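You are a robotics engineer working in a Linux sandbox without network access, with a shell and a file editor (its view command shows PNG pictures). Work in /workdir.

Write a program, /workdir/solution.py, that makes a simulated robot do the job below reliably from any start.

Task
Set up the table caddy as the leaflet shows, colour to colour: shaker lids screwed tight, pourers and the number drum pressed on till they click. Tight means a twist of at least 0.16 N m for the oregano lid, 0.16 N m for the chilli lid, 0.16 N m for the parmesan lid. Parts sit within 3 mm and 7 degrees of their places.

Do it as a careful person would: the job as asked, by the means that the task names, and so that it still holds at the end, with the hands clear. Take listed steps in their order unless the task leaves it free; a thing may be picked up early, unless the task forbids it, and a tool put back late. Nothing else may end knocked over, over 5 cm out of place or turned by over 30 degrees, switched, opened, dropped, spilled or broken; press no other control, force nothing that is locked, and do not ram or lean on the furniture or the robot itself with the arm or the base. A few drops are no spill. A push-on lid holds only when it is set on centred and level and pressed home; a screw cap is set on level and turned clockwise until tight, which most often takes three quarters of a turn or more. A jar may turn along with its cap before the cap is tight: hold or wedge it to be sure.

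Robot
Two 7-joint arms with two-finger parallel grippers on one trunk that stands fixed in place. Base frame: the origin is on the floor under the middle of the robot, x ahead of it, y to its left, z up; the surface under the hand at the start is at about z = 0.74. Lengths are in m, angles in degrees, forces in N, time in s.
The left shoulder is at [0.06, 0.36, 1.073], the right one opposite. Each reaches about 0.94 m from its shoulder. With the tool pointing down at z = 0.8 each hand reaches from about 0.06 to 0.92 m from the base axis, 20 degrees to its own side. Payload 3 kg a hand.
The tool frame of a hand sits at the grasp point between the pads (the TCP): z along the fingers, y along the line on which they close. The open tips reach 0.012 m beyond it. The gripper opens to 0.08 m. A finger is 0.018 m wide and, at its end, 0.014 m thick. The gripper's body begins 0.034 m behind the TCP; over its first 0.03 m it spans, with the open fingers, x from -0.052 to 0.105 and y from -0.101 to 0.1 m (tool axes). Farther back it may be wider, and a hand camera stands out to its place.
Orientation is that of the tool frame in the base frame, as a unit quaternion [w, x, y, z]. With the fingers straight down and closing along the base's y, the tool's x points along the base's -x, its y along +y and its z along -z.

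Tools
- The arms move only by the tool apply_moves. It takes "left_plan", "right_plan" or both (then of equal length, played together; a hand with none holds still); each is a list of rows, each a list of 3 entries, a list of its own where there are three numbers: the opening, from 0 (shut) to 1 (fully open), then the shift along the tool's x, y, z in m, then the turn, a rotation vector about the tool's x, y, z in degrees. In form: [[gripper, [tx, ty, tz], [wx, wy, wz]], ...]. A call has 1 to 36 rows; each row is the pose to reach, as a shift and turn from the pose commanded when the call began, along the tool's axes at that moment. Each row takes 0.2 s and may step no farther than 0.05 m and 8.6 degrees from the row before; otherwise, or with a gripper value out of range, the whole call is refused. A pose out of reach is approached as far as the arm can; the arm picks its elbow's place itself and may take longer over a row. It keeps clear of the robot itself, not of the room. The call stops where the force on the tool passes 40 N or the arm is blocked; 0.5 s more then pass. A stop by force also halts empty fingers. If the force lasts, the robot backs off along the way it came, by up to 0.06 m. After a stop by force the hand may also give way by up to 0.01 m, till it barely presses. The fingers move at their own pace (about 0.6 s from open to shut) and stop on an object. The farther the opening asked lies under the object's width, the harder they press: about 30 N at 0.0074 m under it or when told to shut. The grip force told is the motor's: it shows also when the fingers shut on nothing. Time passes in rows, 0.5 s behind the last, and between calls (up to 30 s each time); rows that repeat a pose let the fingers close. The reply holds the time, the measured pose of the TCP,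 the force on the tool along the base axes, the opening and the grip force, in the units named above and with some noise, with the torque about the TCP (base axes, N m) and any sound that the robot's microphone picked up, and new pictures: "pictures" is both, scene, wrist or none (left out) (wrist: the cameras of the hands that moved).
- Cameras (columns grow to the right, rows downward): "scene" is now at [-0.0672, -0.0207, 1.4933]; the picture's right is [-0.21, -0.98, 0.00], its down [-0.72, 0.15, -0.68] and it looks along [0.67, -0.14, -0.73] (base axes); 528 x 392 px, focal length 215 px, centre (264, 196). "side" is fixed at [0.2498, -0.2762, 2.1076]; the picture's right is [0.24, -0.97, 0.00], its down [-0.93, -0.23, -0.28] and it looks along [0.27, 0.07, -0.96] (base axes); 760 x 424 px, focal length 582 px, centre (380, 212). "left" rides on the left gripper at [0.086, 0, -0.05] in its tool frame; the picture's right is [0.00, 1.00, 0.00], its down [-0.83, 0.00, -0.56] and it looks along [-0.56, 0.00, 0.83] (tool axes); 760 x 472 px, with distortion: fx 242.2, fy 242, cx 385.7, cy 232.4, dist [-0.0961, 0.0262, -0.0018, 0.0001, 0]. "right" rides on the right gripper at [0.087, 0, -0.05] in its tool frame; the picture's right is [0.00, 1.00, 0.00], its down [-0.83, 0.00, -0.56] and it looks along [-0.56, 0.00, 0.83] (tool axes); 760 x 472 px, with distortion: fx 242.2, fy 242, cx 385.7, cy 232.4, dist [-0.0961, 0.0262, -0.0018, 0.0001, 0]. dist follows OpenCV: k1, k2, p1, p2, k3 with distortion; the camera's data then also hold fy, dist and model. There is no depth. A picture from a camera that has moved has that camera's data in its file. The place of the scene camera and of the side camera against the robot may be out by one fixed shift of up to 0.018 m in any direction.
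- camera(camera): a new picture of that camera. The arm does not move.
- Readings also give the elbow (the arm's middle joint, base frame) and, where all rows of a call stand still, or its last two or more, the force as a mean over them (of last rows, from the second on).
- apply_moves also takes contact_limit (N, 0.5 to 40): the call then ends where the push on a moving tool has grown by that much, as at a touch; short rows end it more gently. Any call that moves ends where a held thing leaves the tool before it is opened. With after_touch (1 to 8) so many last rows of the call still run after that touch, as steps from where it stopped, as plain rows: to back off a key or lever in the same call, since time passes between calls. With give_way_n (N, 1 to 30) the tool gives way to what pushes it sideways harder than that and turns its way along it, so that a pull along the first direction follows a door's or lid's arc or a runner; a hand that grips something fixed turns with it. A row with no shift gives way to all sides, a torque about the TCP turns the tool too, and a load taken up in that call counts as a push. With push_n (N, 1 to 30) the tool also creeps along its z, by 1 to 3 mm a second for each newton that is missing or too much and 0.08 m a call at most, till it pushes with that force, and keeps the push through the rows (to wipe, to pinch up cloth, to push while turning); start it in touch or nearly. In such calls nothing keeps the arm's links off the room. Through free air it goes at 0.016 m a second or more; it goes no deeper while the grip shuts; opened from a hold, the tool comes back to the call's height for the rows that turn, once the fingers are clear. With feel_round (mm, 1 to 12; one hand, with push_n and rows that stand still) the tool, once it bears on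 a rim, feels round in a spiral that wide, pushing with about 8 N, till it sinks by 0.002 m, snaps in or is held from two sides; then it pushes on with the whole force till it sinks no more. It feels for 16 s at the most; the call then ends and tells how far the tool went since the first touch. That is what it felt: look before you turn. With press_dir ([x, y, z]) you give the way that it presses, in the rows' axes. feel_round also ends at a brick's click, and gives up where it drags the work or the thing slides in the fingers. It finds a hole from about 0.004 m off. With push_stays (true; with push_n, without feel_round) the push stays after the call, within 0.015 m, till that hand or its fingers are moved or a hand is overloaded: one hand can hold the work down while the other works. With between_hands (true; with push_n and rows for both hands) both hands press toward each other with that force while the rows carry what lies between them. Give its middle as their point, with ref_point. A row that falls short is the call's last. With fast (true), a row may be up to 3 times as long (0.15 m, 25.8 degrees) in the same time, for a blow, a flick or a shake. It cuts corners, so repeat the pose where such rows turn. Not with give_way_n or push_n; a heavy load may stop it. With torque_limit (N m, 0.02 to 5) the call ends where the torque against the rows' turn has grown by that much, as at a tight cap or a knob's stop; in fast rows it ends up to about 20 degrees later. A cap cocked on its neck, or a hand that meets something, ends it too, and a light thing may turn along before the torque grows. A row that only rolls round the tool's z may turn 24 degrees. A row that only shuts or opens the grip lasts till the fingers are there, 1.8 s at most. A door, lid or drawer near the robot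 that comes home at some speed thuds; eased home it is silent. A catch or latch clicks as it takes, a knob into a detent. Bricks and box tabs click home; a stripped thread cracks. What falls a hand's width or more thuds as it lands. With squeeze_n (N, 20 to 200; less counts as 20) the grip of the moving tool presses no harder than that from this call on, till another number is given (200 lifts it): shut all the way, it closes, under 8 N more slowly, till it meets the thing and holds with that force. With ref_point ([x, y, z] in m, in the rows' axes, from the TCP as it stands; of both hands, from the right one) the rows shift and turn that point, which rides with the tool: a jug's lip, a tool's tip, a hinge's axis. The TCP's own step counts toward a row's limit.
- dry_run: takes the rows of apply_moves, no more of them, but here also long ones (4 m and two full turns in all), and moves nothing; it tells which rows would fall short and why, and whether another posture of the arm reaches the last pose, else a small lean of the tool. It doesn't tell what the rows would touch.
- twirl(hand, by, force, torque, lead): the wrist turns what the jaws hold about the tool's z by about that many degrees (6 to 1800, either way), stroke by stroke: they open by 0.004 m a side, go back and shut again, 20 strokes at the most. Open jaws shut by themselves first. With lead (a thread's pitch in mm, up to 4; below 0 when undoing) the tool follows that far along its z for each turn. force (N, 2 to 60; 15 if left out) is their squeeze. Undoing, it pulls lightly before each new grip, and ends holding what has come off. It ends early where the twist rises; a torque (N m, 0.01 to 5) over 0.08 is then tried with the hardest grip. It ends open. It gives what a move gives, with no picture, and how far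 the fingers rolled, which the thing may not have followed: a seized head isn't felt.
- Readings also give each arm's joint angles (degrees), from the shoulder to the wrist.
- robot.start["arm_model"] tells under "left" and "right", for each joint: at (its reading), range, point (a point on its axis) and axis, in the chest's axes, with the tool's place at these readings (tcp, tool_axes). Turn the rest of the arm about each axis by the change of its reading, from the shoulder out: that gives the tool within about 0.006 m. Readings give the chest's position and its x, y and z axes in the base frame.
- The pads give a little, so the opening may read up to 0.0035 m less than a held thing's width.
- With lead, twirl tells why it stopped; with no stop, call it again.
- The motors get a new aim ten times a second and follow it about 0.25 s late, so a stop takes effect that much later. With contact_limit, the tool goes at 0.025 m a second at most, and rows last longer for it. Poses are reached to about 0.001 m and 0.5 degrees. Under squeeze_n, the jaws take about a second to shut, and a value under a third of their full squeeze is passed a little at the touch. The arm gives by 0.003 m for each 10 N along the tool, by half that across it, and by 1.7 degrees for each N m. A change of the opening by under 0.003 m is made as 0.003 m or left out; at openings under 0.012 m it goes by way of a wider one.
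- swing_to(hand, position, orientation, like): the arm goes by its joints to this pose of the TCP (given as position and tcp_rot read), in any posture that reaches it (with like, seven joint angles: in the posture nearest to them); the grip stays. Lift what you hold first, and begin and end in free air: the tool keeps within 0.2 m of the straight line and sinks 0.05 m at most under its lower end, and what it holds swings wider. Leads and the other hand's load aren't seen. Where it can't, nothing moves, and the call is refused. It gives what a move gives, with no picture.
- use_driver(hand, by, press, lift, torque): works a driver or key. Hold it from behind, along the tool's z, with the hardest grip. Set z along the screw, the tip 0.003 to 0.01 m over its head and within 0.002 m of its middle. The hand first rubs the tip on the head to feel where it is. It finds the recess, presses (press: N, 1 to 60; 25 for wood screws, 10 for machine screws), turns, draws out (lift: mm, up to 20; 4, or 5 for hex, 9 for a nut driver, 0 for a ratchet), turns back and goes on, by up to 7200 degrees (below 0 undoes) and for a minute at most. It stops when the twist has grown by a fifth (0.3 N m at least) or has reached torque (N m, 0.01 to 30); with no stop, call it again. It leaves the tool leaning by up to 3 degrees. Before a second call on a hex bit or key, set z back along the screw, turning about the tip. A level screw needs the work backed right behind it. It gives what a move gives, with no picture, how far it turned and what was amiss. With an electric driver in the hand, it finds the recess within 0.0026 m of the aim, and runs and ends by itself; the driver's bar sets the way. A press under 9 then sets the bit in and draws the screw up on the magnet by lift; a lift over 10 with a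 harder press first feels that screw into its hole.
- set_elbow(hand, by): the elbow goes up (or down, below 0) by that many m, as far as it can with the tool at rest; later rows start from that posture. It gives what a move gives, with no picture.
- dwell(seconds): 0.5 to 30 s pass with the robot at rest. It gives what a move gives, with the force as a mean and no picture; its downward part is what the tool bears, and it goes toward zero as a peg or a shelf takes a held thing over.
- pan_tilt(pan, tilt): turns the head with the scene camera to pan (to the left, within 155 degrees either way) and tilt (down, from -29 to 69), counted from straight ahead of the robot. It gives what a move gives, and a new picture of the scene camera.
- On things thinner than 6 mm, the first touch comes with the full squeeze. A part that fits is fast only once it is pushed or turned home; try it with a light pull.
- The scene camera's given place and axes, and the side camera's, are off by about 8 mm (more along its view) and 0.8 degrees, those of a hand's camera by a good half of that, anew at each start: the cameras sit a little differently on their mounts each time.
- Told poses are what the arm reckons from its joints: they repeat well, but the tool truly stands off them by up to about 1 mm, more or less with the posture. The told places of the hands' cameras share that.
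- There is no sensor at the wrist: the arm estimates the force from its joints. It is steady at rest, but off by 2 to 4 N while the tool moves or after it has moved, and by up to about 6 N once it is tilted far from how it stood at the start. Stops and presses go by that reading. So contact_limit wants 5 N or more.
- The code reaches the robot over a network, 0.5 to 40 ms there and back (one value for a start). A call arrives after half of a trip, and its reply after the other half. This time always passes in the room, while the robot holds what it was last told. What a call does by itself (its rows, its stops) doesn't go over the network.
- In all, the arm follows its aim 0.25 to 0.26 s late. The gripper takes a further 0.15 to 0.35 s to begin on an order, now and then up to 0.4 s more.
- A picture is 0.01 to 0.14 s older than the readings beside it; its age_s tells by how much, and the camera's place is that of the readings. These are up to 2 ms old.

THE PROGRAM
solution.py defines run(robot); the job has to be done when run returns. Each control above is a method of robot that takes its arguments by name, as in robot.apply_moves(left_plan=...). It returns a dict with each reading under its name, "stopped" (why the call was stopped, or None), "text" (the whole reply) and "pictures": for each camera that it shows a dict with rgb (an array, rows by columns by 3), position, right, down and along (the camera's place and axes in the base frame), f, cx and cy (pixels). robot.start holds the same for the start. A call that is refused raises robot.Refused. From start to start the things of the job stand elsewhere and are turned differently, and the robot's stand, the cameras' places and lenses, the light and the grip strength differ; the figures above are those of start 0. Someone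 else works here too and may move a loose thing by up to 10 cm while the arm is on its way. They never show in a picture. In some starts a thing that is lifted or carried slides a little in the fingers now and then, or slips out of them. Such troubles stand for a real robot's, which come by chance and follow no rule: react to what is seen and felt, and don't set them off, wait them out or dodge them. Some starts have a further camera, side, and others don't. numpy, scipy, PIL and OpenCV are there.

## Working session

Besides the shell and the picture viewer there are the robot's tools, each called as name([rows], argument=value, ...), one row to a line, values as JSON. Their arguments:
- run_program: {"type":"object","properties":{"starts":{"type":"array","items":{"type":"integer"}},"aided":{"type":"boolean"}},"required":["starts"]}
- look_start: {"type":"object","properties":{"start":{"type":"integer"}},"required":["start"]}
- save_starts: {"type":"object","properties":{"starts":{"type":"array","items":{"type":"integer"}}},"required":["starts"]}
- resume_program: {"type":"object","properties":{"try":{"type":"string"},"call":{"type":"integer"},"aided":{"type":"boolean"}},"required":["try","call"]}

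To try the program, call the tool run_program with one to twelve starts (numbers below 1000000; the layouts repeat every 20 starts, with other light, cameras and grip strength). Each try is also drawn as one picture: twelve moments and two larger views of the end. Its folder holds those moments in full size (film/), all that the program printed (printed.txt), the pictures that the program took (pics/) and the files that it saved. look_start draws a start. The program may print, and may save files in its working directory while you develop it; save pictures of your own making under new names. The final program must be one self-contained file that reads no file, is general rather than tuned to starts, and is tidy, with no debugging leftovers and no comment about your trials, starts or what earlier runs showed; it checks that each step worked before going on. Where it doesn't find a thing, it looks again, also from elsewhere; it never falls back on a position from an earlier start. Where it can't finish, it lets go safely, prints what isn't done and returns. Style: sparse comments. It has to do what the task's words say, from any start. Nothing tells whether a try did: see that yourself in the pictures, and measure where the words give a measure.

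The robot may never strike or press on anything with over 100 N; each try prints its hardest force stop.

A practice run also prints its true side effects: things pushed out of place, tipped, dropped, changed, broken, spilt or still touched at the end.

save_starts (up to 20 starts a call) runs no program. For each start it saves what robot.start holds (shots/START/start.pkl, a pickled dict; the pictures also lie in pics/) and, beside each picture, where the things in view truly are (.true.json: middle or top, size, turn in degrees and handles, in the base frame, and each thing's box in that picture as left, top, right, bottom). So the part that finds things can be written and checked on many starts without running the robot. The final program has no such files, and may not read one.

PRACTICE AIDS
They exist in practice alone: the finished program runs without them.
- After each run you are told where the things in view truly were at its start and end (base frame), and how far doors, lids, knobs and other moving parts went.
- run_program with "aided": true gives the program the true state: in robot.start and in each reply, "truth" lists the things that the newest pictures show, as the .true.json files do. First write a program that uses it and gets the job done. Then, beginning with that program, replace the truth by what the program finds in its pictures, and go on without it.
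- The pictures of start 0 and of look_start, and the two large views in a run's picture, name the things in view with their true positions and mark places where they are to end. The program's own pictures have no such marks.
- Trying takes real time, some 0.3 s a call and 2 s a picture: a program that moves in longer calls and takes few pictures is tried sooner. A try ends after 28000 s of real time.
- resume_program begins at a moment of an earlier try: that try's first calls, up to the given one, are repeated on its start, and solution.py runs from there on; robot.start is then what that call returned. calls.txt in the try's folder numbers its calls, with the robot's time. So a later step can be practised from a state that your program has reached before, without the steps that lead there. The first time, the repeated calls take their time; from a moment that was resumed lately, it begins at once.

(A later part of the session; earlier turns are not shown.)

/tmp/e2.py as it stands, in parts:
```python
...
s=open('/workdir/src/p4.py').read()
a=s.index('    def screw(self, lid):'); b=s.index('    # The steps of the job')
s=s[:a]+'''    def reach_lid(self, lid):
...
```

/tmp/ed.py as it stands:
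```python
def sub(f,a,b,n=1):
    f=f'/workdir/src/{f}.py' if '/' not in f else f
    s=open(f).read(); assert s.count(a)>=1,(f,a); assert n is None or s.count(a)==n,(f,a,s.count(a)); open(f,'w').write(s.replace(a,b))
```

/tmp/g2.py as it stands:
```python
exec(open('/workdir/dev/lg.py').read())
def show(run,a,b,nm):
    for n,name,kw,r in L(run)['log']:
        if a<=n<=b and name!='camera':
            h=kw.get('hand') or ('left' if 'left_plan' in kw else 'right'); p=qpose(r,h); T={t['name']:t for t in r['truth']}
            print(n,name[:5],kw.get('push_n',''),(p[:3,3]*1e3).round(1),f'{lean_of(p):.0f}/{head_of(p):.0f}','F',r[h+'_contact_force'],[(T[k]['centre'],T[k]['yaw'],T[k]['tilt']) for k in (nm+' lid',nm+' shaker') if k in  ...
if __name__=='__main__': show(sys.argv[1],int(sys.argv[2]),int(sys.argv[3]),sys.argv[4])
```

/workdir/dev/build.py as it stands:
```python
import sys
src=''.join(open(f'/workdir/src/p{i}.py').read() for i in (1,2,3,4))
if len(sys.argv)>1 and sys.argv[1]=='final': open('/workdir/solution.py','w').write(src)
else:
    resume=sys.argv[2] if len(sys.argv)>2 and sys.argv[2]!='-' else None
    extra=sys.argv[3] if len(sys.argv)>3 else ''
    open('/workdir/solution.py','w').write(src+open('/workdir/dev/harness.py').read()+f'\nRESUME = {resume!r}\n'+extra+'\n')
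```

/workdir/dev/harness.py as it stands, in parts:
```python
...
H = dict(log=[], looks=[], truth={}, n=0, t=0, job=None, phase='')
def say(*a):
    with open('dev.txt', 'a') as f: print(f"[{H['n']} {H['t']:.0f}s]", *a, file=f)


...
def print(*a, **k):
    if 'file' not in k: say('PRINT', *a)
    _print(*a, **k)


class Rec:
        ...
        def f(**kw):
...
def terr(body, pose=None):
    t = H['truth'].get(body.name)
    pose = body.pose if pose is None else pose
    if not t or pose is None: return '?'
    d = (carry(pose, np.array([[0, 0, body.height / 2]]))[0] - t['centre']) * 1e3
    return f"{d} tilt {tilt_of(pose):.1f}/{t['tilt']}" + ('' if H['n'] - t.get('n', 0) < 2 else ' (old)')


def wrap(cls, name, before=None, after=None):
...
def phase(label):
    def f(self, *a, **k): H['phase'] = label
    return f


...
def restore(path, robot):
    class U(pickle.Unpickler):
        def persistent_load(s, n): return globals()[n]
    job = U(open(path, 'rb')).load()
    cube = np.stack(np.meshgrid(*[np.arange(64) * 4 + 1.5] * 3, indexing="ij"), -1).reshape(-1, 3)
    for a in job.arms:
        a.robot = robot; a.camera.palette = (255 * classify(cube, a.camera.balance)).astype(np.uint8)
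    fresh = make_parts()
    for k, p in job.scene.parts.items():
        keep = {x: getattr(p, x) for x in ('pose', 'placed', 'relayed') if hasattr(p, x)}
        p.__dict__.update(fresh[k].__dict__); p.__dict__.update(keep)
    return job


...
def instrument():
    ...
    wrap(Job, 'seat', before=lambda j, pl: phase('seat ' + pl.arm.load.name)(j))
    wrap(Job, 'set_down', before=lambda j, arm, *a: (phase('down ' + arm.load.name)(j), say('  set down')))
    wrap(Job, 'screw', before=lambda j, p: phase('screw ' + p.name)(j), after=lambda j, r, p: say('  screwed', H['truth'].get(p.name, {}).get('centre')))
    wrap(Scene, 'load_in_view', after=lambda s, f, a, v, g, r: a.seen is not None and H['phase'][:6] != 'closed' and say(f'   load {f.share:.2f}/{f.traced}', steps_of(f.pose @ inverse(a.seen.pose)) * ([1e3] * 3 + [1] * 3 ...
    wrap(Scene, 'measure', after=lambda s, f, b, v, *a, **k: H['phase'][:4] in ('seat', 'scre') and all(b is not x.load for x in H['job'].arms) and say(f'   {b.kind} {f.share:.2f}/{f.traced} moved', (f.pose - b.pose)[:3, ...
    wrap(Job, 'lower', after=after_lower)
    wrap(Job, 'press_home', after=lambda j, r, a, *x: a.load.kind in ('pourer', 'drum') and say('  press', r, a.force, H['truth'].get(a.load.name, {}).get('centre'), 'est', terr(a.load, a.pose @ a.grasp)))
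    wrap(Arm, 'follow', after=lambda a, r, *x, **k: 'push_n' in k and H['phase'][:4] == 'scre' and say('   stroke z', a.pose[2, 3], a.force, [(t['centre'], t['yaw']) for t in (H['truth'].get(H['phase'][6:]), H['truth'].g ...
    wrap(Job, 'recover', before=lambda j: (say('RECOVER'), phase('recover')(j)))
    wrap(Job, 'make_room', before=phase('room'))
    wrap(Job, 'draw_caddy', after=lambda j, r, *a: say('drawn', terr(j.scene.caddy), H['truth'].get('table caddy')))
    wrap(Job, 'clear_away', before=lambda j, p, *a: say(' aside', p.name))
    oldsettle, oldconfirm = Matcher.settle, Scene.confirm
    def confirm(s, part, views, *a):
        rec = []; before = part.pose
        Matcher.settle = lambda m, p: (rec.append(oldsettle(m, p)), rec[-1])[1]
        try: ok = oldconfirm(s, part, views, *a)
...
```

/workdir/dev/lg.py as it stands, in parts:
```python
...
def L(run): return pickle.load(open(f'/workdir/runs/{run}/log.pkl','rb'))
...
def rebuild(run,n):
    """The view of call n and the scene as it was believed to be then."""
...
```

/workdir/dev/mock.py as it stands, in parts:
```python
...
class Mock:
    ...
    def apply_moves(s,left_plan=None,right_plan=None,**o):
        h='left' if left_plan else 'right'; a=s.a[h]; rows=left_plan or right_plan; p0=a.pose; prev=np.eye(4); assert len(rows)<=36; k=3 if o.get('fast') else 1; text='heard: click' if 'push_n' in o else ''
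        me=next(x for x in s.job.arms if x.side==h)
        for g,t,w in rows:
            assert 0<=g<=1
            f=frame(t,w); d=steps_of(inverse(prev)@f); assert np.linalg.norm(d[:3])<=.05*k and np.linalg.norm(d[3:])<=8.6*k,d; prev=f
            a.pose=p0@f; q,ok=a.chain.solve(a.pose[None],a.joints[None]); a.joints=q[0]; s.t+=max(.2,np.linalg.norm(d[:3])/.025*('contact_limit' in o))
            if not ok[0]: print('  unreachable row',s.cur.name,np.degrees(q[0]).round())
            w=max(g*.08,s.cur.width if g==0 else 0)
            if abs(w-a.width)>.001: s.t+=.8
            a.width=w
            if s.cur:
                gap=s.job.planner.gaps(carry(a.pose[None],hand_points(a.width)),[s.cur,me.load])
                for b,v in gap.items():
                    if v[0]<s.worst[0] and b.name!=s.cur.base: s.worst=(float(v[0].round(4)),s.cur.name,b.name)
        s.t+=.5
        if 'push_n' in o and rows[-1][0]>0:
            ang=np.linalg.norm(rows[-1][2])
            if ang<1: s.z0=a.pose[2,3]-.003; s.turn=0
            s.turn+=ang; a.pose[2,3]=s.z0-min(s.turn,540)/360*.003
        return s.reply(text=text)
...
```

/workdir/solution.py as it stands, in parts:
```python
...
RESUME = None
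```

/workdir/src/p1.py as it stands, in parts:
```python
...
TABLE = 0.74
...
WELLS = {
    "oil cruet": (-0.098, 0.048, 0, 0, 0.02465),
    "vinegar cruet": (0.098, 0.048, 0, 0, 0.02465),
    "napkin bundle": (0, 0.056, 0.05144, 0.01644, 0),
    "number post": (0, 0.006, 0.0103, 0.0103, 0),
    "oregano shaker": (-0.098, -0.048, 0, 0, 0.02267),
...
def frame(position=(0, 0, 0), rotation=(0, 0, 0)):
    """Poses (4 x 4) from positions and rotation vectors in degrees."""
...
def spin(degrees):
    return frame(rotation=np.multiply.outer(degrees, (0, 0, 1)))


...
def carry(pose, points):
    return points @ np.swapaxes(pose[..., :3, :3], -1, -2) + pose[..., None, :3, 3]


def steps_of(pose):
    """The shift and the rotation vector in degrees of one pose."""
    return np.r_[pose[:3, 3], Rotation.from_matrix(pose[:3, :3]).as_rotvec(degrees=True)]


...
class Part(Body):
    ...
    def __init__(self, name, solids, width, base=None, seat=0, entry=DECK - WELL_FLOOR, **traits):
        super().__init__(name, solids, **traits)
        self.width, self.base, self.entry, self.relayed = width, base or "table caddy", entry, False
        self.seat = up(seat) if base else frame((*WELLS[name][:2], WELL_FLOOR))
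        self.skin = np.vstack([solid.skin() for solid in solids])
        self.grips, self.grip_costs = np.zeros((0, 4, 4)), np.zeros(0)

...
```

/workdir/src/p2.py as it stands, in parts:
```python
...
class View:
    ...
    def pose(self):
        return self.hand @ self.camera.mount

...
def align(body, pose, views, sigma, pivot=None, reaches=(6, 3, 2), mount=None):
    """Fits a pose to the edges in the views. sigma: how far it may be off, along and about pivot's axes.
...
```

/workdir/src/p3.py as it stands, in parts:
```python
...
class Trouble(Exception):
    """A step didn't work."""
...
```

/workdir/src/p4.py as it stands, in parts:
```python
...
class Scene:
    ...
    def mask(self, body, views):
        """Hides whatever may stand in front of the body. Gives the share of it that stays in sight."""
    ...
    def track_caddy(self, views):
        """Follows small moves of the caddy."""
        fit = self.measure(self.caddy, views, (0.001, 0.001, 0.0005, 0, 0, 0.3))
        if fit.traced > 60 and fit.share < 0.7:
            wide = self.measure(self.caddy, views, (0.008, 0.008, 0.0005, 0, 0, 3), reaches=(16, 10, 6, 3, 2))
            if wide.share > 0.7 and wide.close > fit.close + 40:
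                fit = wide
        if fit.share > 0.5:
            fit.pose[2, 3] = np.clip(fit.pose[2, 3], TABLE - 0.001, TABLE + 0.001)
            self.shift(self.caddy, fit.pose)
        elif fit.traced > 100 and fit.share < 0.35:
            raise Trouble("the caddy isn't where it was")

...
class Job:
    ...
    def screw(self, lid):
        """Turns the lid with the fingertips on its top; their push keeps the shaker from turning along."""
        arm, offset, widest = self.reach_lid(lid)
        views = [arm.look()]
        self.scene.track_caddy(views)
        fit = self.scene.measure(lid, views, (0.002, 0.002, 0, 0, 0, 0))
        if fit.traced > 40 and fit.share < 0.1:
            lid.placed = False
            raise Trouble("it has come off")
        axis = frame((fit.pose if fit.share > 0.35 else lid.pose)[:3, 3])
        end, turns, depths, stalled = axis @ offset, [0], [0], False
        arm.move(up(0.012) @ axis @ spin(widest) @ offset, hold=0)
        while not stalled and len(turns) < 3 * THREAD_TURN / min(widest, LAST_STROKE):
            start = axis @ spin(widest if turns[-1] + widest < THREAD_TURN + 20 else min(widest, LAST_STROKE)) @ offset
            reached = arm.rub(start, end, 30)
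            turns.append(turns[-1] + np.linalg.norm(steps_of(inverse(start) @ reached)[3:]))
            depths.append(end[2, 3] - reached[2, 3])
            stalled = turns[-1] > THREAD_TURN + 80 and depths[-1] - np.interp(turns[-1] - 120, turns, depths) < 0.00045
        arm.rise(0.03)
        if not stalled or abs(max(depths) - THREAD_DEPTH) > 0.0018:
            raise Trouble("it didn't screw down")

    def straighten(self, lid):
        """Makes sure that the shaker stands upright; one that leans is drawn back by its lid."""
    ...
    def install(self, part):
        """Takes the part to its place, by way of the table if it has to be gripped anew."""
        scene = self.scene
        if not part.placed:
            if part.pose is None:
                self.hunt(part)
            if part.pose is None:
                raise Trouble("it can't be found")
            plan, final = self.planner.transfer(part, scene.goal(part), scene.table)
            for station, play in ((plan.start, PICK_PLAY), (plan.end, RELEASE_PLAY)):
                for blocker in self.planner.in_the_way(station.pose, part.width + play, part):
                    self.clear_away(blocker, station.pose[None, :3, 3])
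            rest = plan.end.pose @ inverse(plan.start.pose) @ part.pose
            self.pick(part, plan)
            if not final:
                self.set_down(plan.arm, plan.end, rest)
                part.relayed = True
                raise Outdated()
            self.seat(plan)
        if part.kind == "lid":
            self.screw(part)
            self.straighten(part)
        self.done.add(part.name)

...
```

```bash
cd /workdir && cat > /tmp/e3.py <<'EOF'
exec(open('/tmp/ed.py').read())
sub('p1','self.width, self.base, self.entry, self.relayed = width, base or "table caddy", entry, False\n','self.width, self.base, self.entry = width, base or "table caddy", entry\n        self.relayed = self.tight = False\n')
sub('p4','''            raise Trouble("it didn't screw down")
''','''            raise Trouble("it didn't screw down")
        lid.tight = True
''')
sub('p4','''            self.screw(part)
            self.straighten(part)
''','''            if not part.tight:
                self.screw(part)
            self.straighten(part)
''')
sub('/workdir/dev/mock.py','''            if ang<1: s.z0=a.pose[2,3]-.003; s.turn=0
            s.turn+=ang; a.pose[2,3]=s.z0-min(s.turn,540)/360*.003''','''            s.cur.turn=getattr(s.cur,'turn',0)+ang; a.pose[2,3]-=.003+min(s.cur.turn,540)/360*.003''')
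sub('/workdir/dev/harness.py',"('pose', 'placed', 'relayed')","('pose', 'placed', 'relayed', 'tight')")
sub('/workdir/dev/harness.py',"    wrap(Job, 'recover',","    wrap(Job, 'straighten', before=lambda j, p: phase('scre2 ' + p.name)(j), after=lambda j, r, p: say('  upright', [(t['centre'], t['tilt']) for t in (H['truth'].get(p.name), H['truth'].get(p.base)) if t], 'caddy', terr(j.scene.caddy)))\n    wrap(Job, 'recover',")
EOF
python3 /tmp/e3.py; time python3 dev/mock.py 0 9 16; cat /tmp/v3.py; time python3 /tmp/v3.py 017_start9 017_start2 017_start4
```

```text
0 missing [] 524s calls 344 pics 76 picks 14 worst (0.006599999964237213, 'napkin bundle', 'oil pourer') cpu 9
9 missing [] 556s calls 371 pics 80 picks 15 worst (0.006500000134110451, 'napkin bundle', 'vinegar pourer') cpu 10
  caddy moved [ -0.044  -0.     -0.     -0.     -0.    -24.   ]
16 missing [] 647s calls 438 pics 94 picks 18 worst (0.0024999999441206455, 'parmesan shaker', 'chilli shaker') cpu 28
exec(open('/workdir/dev/lg.py').read())
for run in sys.argv[1:]:
    views,sc,T=survey_views(run); out=run; t0=time.time()
    scores=sc.find_parts(views)
    for p in sc.parts.values():
        s=scores[p]; d=np.linalg.norm(p.centre()[:2]-T[p.name]['centre'][:2])*1e3 if p.pose is not None else 999
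        out+=f" {''.join(w[:2] for w in p.name.split())} {s:.2f}"+(f'({d:.0f}!)' if d>4 else '')
    print(out,'%.1f'%(time.time()-t0),flush=True)
017_start9 nabu 0.88 orli 0.58 chli 0.69 pali 0.77 oicr 0.81 vicr 0.76 orsh 0.63 chsh 0.66 pash 0.00(999!) oipo 0.76 vipo 0.76 nupo 0.54 nudr 0.70 todi 0.73 16.4
017_start2 nabu 0.91 orli 0.68 chli 0.75 pali 0.78 oicr 0.87 vicr 0.72 orsh 0.68 chsh 0.64 pash 0.60 oipo 0.78 vipo 0.84 nupo 0.59 nudr 0.65 todi 0.79 13.5
017_start4 nabu 0.74 orli 0.78 chli 0.78 pali 0.72 oicr 0.70 vicr 0.62 orsh 0.49 chsh 0.60 pash 0.56 oipo 0.74 vipo 0.82 nupo 0.60 nudr 0.62 todi 0.74 16.2
real	0m46.812s
user	0m46.682s
sys	0m0.108s

real	0m50.569s
user	0m50.299s
sys	0m0.232s
```

```bash
cd /workdir && grep -n "^425\|^ *425" runs/017_start4/calls.txt | cut -c1-200; python3 dev/build.py dev /workdir/runs/017_start4/state_425.pkl "
_run = Job.run
def _r(self):
    self.scene.parts['oregano lid'].tight = True; self.done.discard('oregano lid'); _run(self)
Job.run = _r"
```

```text
425:425 640.9 s apply_moves
```

resume_program(try="017_start4", call=425, aided=true)

```text
start 4: the program ran to its end; ended at 641 s after 0 calls; force stops 0; side effects: none; picture: runs/018_start4/film.png
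truly, at the start (base frame, m): table caddy middle [0.589, -0.005, 0.753], turned 93.0 degrees; oil cruet middle [0.585, 0.243, 0.805], turned -132.0 degrees; vinegar cruet middle [0.457, -0.401, 0.805], turned 163.0 degrees; oregano shaker middle [0.406, 0.064, 0.778], turned -74.0 degrees; chilli shaker middle [0.392, 0.137, 0.778], turned 161.0 degrees; parmesan shaker middle [0.397, 0.212, 0.778], turned -14.0 degrees; toothpick dispenser middle [0.701, -0.332, 0.776], turned 164.0 degrees; napkin bundle middle [0.527, -0.504, 0.782], turned -22.0 degrees; number post middle [0.358, -0.068, 0.75], turned 106.0 degrees; oil pourer middle [0.496, 0.19, 0.755], turned 59.0 degrees; vinegar pourer middle [0.574, -0.352, 0.755], turned -41.0 degrees; oregano lid middle [0.371, -0.224, 0.748], turned -71.0 degrees; chilli lid middle [0.455, -0.277, 0.748], turned -35.0 degrees; parmesan lid middle [0.371, -0.348, 0.748], turned -2.0 degrees; number drum middle [0.296, 0.209, 0.76], turned -32.0 degrees; leaflet middle [0.85, -0.075, 0.873], turned -82.0 degrees
truly, at the end (base frame, m): table caddy middle [0.593, -0.005, 0.753], turned 93.0 degrees; oil cruet middle [0.55, -0.105, 0.813], turned -159.0 degrees; vinegar cruet middle [0.541, 0.091, 0.813], turned 176.0 degrees; oregano shaker middle [0.642, -0.097, 0.789], turned 173.0 degrees; chilli shaker middle [0.642, -0.035, 0.786], turned 1.0 degrees; parmesan shaker middle [0.64, 0.03, 0.786], turned -60.0 degrees; toothpick dispenser middle [0.701, -0.332, 0.776], turned 164.0 degrees; napkin bundle middle [0.538, -0.007, 0.79], turned 93.0 degrees; number post middle [0.587, -0.005, 0.819], turned -177.0 degrees; oil pourer middle [0.55, -0.105, 0.891], turned 72.0 degrees; vinegar pourer middle [0.541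, 0.091, 0.891], turned -47.0 degrees; oregano lid middle [0.637, -0.093, 0.823], turned 7.0 degrees; chilli lid middle [0.642, -0.035, 0.821], turned 46.0 degrees; parmesan lid middle [0.64, 0.03, 0.821], turned 161.0 degrees; number drum middle [0.587, -0.005, 0.898], turned -50.0 degrees; leaflet middle [0.85, -0.075, 0.873], turned -82.0 degrees
Traceback (most recent call last):
  File "solution.py", line 1836, in run
    try: real_run(Rec(robot))
         ~~~~~~~~^^^^^^^^^^^^
  File "solution.py", line 1669, in run
    job = Job(robot)
  File "solution.py", line 1823, in init
    old(self, robot); H['job'] = self
    ~~~^^^^^^^^^^^^^
  File "solution.py", line 1244, in __init__
    self.arms = [Arm(robot, "right"), Arm(robot, "left")]
                 ~~~^^^^^^^^^^^^^^^^
  File "solution.py", line 748, in __init__
    self.camera = Camera(robot.start["pictures"][side], self.pose)
                         ~~~~~~~~~~~~~~~~~~~~~~~^^^^^^
KeyError: 'right'
```

```bash
cd /workdir && cat > /tmp/e4.py <<'EOF'
exec(open('/tmp/ed.py').read())
sub('/workdir/dev/harness.py',"""        old(self, robot); H['job'] = self
        if RESUME:
""","""        H['job'] = self
        if not RESUME: old(self, robot)
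        else:
""")
EOF
python3 /tmp/e4.py; python3 dev/build.py dev /workdir/runs/017_start4/state_425.pkl "
_run = Job.run
def _r(self):
    self.scene.parts['oregano lid'].tight = True; self.done.discard('oregano lid'); _run(self)
Job.run = _r"
```

```text
(no output)
```

resume_program(try="017_start4", call=425, aided=true)

```text
start 4: the program ran to its end; ended at 696 s after 43 calls; force stops 0; side effects: none; picture: runs/019_start4/film.png
truly, at the start (base frame, m): table caddy middle [0.589, -0.005, 0.753], turned 93.0 degrees; oil cruet middle [0.585, 0.243, 0.805], turned -132.0 degrees; vinegar cruet middle [0.457, -0.401, 0.805], turned 163.0 degrees; oregano shaker middle [0.406, 0.064, 0.778], turned -74.0 degrees; chilli shaker middle [0.392, 0.137, 0.778], turned 161.0 degrees; parmesan shaker middle [0.397, 0.212, 0.778], turned -14.0 degrees; toothpick dispenser middle [0.701, -0.332, 0.776], turned 164.0 degrees; napkin bundle middle [0.527, -0.504, 0.782], turned -22.0 degrees; number post middle [0.358, -0.068, 0.75], turned 106.0 degrees; oil pourer middle [0.496, 0.19, 0.755], turned 59.0 degrees; vinegar pourer middle [0.574, -0.352, 0.755], turned -41.0 degrees; oregano lid middle [0.371, -0.224, 0.748], turned -71.0 degrees; chilli lid middle [0.455, -0.277, 0.748], turned -35.0 degrees; parmesan lid middle [0.371, -0.348, 0.748], turned -2.0 degrees; number drum middle [0.296, 0.209, 0.76], turned -32.0 degrees; leaflet middle [0.85, -0.075, 0.873], turned -82.0 degrees
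truly, at the end (base frame, m): table caddy middle [0.593, -0.005, 0.753], turned 93.0 degrees; oil cruet middle [0.55, -0.105, 0.813], turned -159.0 degrees; vinegar cruet middle [0.541, 0.091, 0.813], turned 176.0 degrees; oregano shaker middle [0.647, -0.101, 0.786], turned 172.0 degrees; chilli shaker middle [0.642, -0.035, 0.786], turned 1.0 degrees; parmesan shaker middle [0.64, 0.03, 0.786], turned -60.0 degrees; toothpick dispenser middle [0.635, 0.095, 0.784], turned -143.0 degrees; napkin bundle middle [0.538, -0.007, 0.79], turned 93.0 degrees; number post middle [0.587, -0.005, 0.819], turned -177.0 degrees; oil pourer middle [0.55, -0.105, 0.891], turned 72.0 degrees; vinegar pourer middle [0.541, 0.091, 0.891], turned -47.0 degrees; oregano lid middle [0.647, -0.101, 0.821], turned 5.0 degrees; chilli lid middle [0.642, -0.035, 0.821], turned 46.0 degrees; parmesan lid middle [0.64, 0.03, 0.821], turned 161.0 degrees; number drum middle [0.587, -0.005, 0.898], turned -50.0 degrees
The caddy is set up.
```

```bash
cd /workdir && head -24 runs/019_start4/dev.txt | cut -c1-220; python3 /tmp/g2.py 019_start4 425 448 oregano | cut -c1-220; python3 dev/build.py dev
```

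```text
[425 0s] ===== oregano lid
[428 645s]    caddy 0.54/87 moved [0.  0.1 0. ] [-3.3 -0.1 -0.4] tilt 0.0/0
[428 645s]    caddy 0.90/86 moved [2.9 0.3 0. ] [-0.5  0.1 -0.4] tilt 0.0/0
[428 645s]    lid 0.78/45 moved [-3.5  7.3  0. ] [ 2.4 -0.1 -2.9] tilt 0.0/11
[433 653s]    stroke z 0.8445 [ 2.9 -0.6 10.2] [([0.642, -0.1, 0.822], 6.0), ([0.645, -0.101, 0.787], 173.0)]
[439 659s]    caddy 0.53/88 moved [0.  0.1 0. ] [-3.3 -0.  -0.3] tilt 0.0/0
[439 659s]    caddy 0.93/85 moved [3.4 0.4 0. ] [ 0.1  0.3 -0.3] tilt 0.0/0
[439 659s]    lid 0.64/50 moved [ 1.4 -0.2  0. ] [-2.8  0.5 -0.8] tilt 0.0/0
[439 659s]   upright [([0.647, -0.101, 0.821], 0), ([0.647, -0.101, 0.786], 0)] caddy [-3.3 -0.  -0.3] tilt 0.0/0
[439 659s] ===== toothpick dispenser
[439 659s]  pick toothpick dispenser right cost 1.9 lean 10>10 head 170>-137
[441 664s]    confirm toothpick dispenser True 0.75/0.75 moved 2 [-0.6  0.8  0. ] tilt 0.0/0
[444 667s]    confirm toothpick dispenser True 0.77/0.77 moved 0 [-0.6  0.6  0. ] tilt 0.0/0
[447 672s]   closed w=0.0311 [-0.6  0.7  0. ] tilt 0.0/0
[448 672s]   grasp [-0.6  0.6  0. ] tilt 0.2/0 seen 0.61/70 [-0.3  0.1 -1.6 -0.   0.9 -0. ]
[451 676s]    load 0.63/70 [ 0.4 -0.1 -0.1  0.  -0.2  0. ] [-0.1  0.2 -0.1] tilt 0.2/0
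[451 676s]    caddy 0.34/50 moved [ 0.  -0.1  0. ] [-3.3 -0.1 -0.3] tilt 0.0/0
[453 678s]    load 0.81/70 [ 0.7 -0.1 -0.1 -0.  -0.5  0. ] [-0.2 -0.4 -0.3] tilt 0.3/0
[453 678s]    caddy 0.32/53 moved [ 0.  -0.1  0. ] [-3.3 -0.1 -0.3] tilt 0.0/0
[455 680s]   lower h=18.5 stop dev [ 0.6 -0.4] F [-0.5  0.7  1.9] true off x -2.3 y -1.6 z 0.802 tilt 0
[457 681s]    load 0.81/70 [ 0.6 -0.1 -0.1 -0.  -0.5 -0. ] [-0.4 -0.1  0. ] tilt 0.3/0
[457 681s]    caddy 0.19/26 moved [ 0. -0.  0.] [-3.3 -0.  -0.3] tilt 0.0/0
[459 683s]   lower h=18.4 stop dev [0.7 0. ] F [0.2 0.6 2.6] true off x -3.7 y -1.6 z 0.802 tilt 0
[461 684s]    load 0.81/70 [ 0.6 -0.1 -0.1 -0.  -0.5 -0. ] [-0.6  0.2 -0.2] tilt 0.3/0
426 apply  [640.3 -99.5 954.9] -30/15 F [-0.1, 1.3, 2.2] [([0.637, -0.093, 0.823], 7.0, 11), ([0.642, -0.097, 0.789], 173.0, 11)] [0.593, -0.005, 0.753]
427 swing  [501.5 -54.1 977.9] 0/30 F [-1.8, 0.3, -0.1] [([0.637, -0.093, 0.823], 7.0, 11), ([0.642, -0.097, 0.789], 173.0, 11)] [0.593, -0.005, 0.753]
429 swing  [ 642.5 -100.7  925.1] -30/15 F [-0.7, 1.0, 2.0] [([0.637, -0.093, 0.823], 7.0, 11), ([0.642, -0.097, 0.789], 173.0, 11)] [0.593, -0.005, 0.753]
430 apply  [ 642.4 -100.6  925.3] -30/15 F [-0.7, 1.0, 2.1] [([0.637, -0.093, 0.823], 7.0, 11), ([0.642, -0.097, 0.789], 173.0, 11)] [0.593, -0.005, 0.753]
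431 apply  [639.7 -93.6 860.5] -30/15 F [0.8, 1.6, 1.7] [([0.637, -0.093, 0.823], 7.0, 11), ([0.642, -0.097, 0.789], 173.0, 11)] [0.593, -0.005, 0.753]
432 apply  [639.4 -93.4 851.1] -30/15 F [0.6, 1.4, 1.5] [([0.637, -0.093, 0.823], 7.0, 11), ([0.642, -0.097, 0.789], 173.0, 11)] [0.593, -0.005, 0.753]
433 apply 12 [ 645.8 -101.7  844.5] -30/15 F [2.9, -0.6, 10.2] [([0.642, -0.1, 0.822], 6.0, 4), ([0.645, -0.101, 0.787], 173.0, 4)] [0.593, -0.005, 0.753]
434 apply  [ 645.9 -101.9  844.3] -30/15 F [0.0, 1.0, 1.3] [([0.647, -0.101, 0.821], 5.0, 0), ([0.647, -0.101, 0.786], 172.0, 0)] [0.593, -0.005, 0.753]
435 apply  [ 646.  -102.4  858.8] -30/15 F [1.3, 1.9, 0.9] [([0.647, -0.101, 0.821], 5.0, 0), ([0.647, -0.101, 0.786], 172.0, 0)] [0.593, -0.005, 0.753]
436 apply  [ 646.2 -101.7  889.6] -30/15 F [0.1, 2.3, 0.7] [([0.647, -0.101, 0.821], 5.0, 0), ([0.647, -0.101, 0.786], 172.0, 0)] [0.593, -0.005, 0.753]
437 apply  [ 646.1 -102.3  925.1] -30/15 F [0.5, 1.5, 1.1] [([0.647, -0.101, 0.821], 5.0, 0), ([0.647, -0.101, 0.786], 172.0, 0)] [0.593, -0.005, 0.753]
438 swing  [501.8 -53.8 978.8] -0/30 F [0.3, 0.7, 0.2] [([0.647, -0.101, 0.821], 5.0, 0), ([0.647, -0.101, 0.786], 172.0, 0)] [0.593, -0.005, 0.753]
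440 swing  [ 700.9 -329.3  923.7] 10/170 F [-1.2, 2.2, 1.0] [([0.647, -0.101, 0.821], 5.0, 0), ([0.647, -0.101, 0.786], 172.0, 0)] [0.593, -0.005, 0.753]
442 apply  [ 701.  -329.4  923.6] 10/170 F [-0.9, 2.1, 0.7] [([0.647, -0.101, 0.821], 5.0, 0), ([0.647, -0.101, 0.786], 172.0, 0)] [0.593, -0.005, 0.753]
443 apply  [ 700.8 -331.7  832.4] 10/170 F [-0.9, 1.2, 0.1] [([0.647, -0.101, 0.821], 5.0, 0), ([0.647, -0.101, 0.786], 172.0, 0)] [0.593, -0.005, 0.753]
445 apply  [ 700.3 -331.3  794. ] 10/170 F [-1.2, 1.1, 0.3] [([0.647, -0.101, 0.821], 5.0, 0), ([0.647, -0.101, 0.786], 172.0, 0)] [0.593, -0.005, 0.753]
446 apply  [ 700.3 -331.4  794.1] 10/170 F [-1.2, 1.2, 0.4] [([0.647, -0.101, 0.821], 5.0, 0), ([0.647, -0.101, 0.786], 172.0, 0)] [0.593, -0.005, 0.753]
447 apply  [ 700.3 -331.4  794.1] 10/170 F [-1.2, 1.2, 0.5] [([0.647, -0.101, 0.821], 5.0, 0), ([0.647, -0.101, 0.786], 172.0, 0)] [0.593, -0.005, 0.753]
```

```bash
cd /workdir && cat > /tmp/t11.py <<'EOF'
exec(open('/workdir/dev/lg.py').read())
rng=np.random.default_rng(0); out=[]
W=np.array([(w[0],w[1],0) for w in WELLS.values()])
for run in sorted(x for x in os.listdir('/workdir/runs') if x[:3] in('017','019') or x in('015_start13','015_start17')):
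    for k in L(run)['looks']:
        if k['phase'][:4] not in('seat','scre') or k['n']<32: continue
        v,sc,_=rebuild(run,k['n']); c=sc.caddy; t=k['truth']['table caddy']
        yaw=steps_of(c.pose)[5]
        if abs((yaw-t['yaw']+180)%360-180)>.6: yaw=t['yaw']
        true=frame((*t['centre'][:2],TABLE),(0,0,yaw)); err=lambda p:np.linalg.norm((carry(p,W)-carry(true,W))[:,:2],axis=1).max()*1e3
        target=k['phase'].split(' ',1)[1]; 
        for off in(0,.003,.006):
            a=rng.uniform(0,6.3); c.pose=frame((off*np.cos(a),off*np.sin(a),0))@true@spin(rng.normal(0,off*150))
            sc.mask(c,[v])
            n=align(c,c.pose,[v],(0.001,0.001,0.0005,0,0,0.3))
            m=align(c,c.pose,[v],(0.003,0.003,0.0005,0,0,1),reaches=(10,6,3,2))
            w=align(c,c.pose,[v],(0.008,0.008,0.0005,0,0,3),reaches=(16,10,6,3,2))
            out.append((run,k['n'],off,err(c.pose),*[(err(f.pose),f.traced,f.close) for f in(n,m,w)]))
pickle.dump(out,open('/tmp/caddy_fits.pkl','wb'))
EOF
time python3 /tmp/t11.py; cat > /tmp/t12.py <<'EOF'
import pickle,numpy as np
D=pickle.load(open('/tmp/caddy_fits.pkl','rb'))
def rule(d,which,mint,gain,plus,sh):
    e0,n=d[3],d[4]; w=d[which]; f=n
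    if n[1]>mint and n[2]<.7*n[1] and w[2]>sh*w[1] and w[2]>gain*n[2]+plus: f=w
    return f[0] if f[2]>.5*f[1] else e0
for args in ((6,60,1,40,.7),(6,30,1.3,8,.7),(6,30,1.2,10,.7),(6,20,1.2,6,.65),(5,30,1.3,8,.7),(5,20,1.2,6,.65),(5,20,1.1,4,.6)):
    s=str(args)
    for off in(0,.003,.006):
        e=np.array([rule(d,*args) for d in D if d[2]==off]); s+=f' | {off} n {len(e)} >2: {(e>2).sum()} >4: {(e>4).sum()} max {e.max():.0f} med {np.median(e):.1f}'
    print(s)
print('traced',np.percentile([d[4][1] for d in D],[5,10,25,50,75]))
EOF
python3 /tmp/t12.py
```

```text
(6, 60, 1, 40, 0.7) | 0 n 266 >2: 3 >4: 0 max 3 med 0.5 | 0.003 n 266 >2: 146 >4: 21 max 5 med 2.5 | 0.006 n 266 >2: 127 >4: 110 max 10 med 1.7
(6, 30, 1.3, 8, 0.7) | 0 n 266 >2: 5 >4: 1 max 4 med 0.5 | 0.003 n 266 >2: 105 >4: 13 max 5 med 1.5 | 0.006 n 266 >2: 90 >4: 62 max 9 med 1.3
(6, 30, 1.2, 10, 0.7) | 0 n 266 >2: 6 >4: 1 max 4 med 0.5 | 0.003 n 266 >2: 102 >4: 12 max 5 med 1.5 | 0.006 n 266 >2: 89 >4: 62 max 9 med 1.3
(6, 20, 1.2, 6, 0.65) | 0 n 266 >2: 12 >4: 1 max 4 med 0.5 | 0.003 n 266 >2: 89 >4: 10 max 5 med 1.4 | 0.006 n 266 >2: 82 >4: 47 max 9 med 1.3
(5, 30, 1.3, 8, 0.7) | 0 n 266 >2: 4 >4: 0 max 3 med 0.5 | 0.003 n 266 >2: 108 >4: 16 max 5 med 1.6 | 0.006 n 266 >2: 125 >4: 93 max 10 med 1.8
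(5, 20, 1.2, 6, 0.65) | 0 n 266 >2: 7 >4: 0 max 3 med 0.5 | 0.003 n 266 >2: 93 >4: 12 max 5 med 1.4 | 0.006 n 266 >2: 122 >4: 87 max 10 med 1.8
(5, 20, 1.1, 4, 0.6) | 0 n 266 >2: 8 >4: 0 max 3 med 0.5 | 0.003 n 266 >2: 87 >4: 10 max 5 med 1.4 | 0.006 n 266 >2: 119 >4: 84 max 10 med 1.8
traced [  8.    21.7   41.    86.   230.75]
real	1m1.302s
user	0m58.794s
sys	0m2.258s
```

```bash
cd /workdir && cat > /tmp/t12.py <<'EOF'
import pickle,numpy as np
D=pickle.load(open('/tmp/caddy_fits.pkl','rb'))
def rule(d,which,mint,gain,plus,sh):
    e0,n=d[3],d[4]; w=d[which]; f=n
    if w[2]>sh*w[1] and w[2]>gain*n[2]+plus: f=w
    return f[0] if f[2]>.5*f[1] else e0
for args in ((6,0,1.3,8,.7),(6,0,1.15,8,.7),(6,0,1.1,10,.7),(6,0,1,12,.7),(6,0,1.1,10,.75),(6,0,1.05,10,.75)):
    s=str(args)
    for off in(0,.003,.006):
        e=np.array([rule(d,*args) for d in D if d[2]==off]); s+=f' | {off} n {len(e)} >2: {(e>2).sum()} >4: {(e>4).sum()} max {e.max():.0f} med {np.median(e):.1f}'
    print(s)
for d in D:
    if d[2]==0 and rule(d,6,0,1.1,10,.7)>2: print(d[:2],np.round(d[4],1),np.round(d[6],1))
EOF
python3 /tmp/t12.py
```

```text
(6, 0, 1.3, 8, 0.7) | 0 n 266 >2: 8 >4: 2 max 4 med 0.5 | 0.003 n 266 >2: 87 >4: 11 max 5 med 1.3 | 0.006 n 266 >2: 80 >4: 42 max 9 med 1.3
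(6, 0, 1.15, 8, 0.7) | 0 n 266 >2: 10 >4: 2 max 4 med 0.5 | 0.003 n 266 >2: 73 >4: 10 max 5 med 1.3 | 0.006 n 266 >2: 78 >4: 42 max 9 med 1.3
(6, 0, 1.1, 10, 0.7) | 0 n 266 >2: 9 >4: 2 max 4 med 0.5 | 0.003 n 266 >2: 75 >4: 10 max 5 med 1.3 | 0.006 n 266 >2: 78 >4: 42 max 9 med 1.2
(6, 0, 1, 12, 0.7) | 0 n 266 >2: 11 >4: 2 max 4 med 0.5 | 0.003 n 266 >2: 73 >4: 10 max 5 med 1.2 | 0.006 n 266 >2: 77 >4: 42 max 9 med 1.2
(6, 0, 1.1, 10, 0.75) | 0 n 266 >2: 9 >4: 2 max 4 med 0.5 | 0.003 n 266 >2: 76 >4: 9 max 5 med 1.3 | 0.006 n 266 >2: 81 >4: 46 max 9 med 1.3
(6, 0, 1.05, 10, 0.75) | 0 n 266 >2: 10 >4: 2 max 4 med 0.5 | 0.003 n 266 >2: 72 >4: 9 max 5 med 1.2 | 0.006 n 266 >2: 80 >4: 46 max 9 med 1.2
('015_start13', 133) [  1.4 296.  211. ] [  4.2 294.  283. ]
('015_start13', 135) [  2.1 267.  208. ] [  3.2 266.  265. ]
('015_start13', 256) [ 0.2 40.  17. ] [ 2.1 39.  39. ]
('015_start17', 85) [ 0.4 49.  26. ] [ 2.7 47.  41. ]
('015_start17', 150) [ 0. 18.  1.] [ 2.6 17.  13. ]
('017_start0', 392) [ 0.4 86.  60. ] [ 2.7 86.  85. ]
('017_start4', 42) [  3.4 466.  464. ] [  3.8 466.  464. ]
('017_start4', 44) [  2.6 421.  377. ] [  2.8 421.  373. ]
('017_start4', 101) [ 0.3 31.   4. ] [ 4.2 31.  30. ]
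```

```bash
cd /workdir && cat > /tmp/e5.py <<'EOF'
exec(open('/tmp/ed.py').read())
sub('p4','if fit.traced > 60 and fit.share < 0.7:','if fit.traced > 40 and fit.share < 0.85:')
sub('p4','wide.close > fit.close + 40:','wide.close > 1.1 * fit.close + 10:')
EOF
python3 /tmp/e5.py; python3 dev/build.py dev
```

```text
(no output)
```

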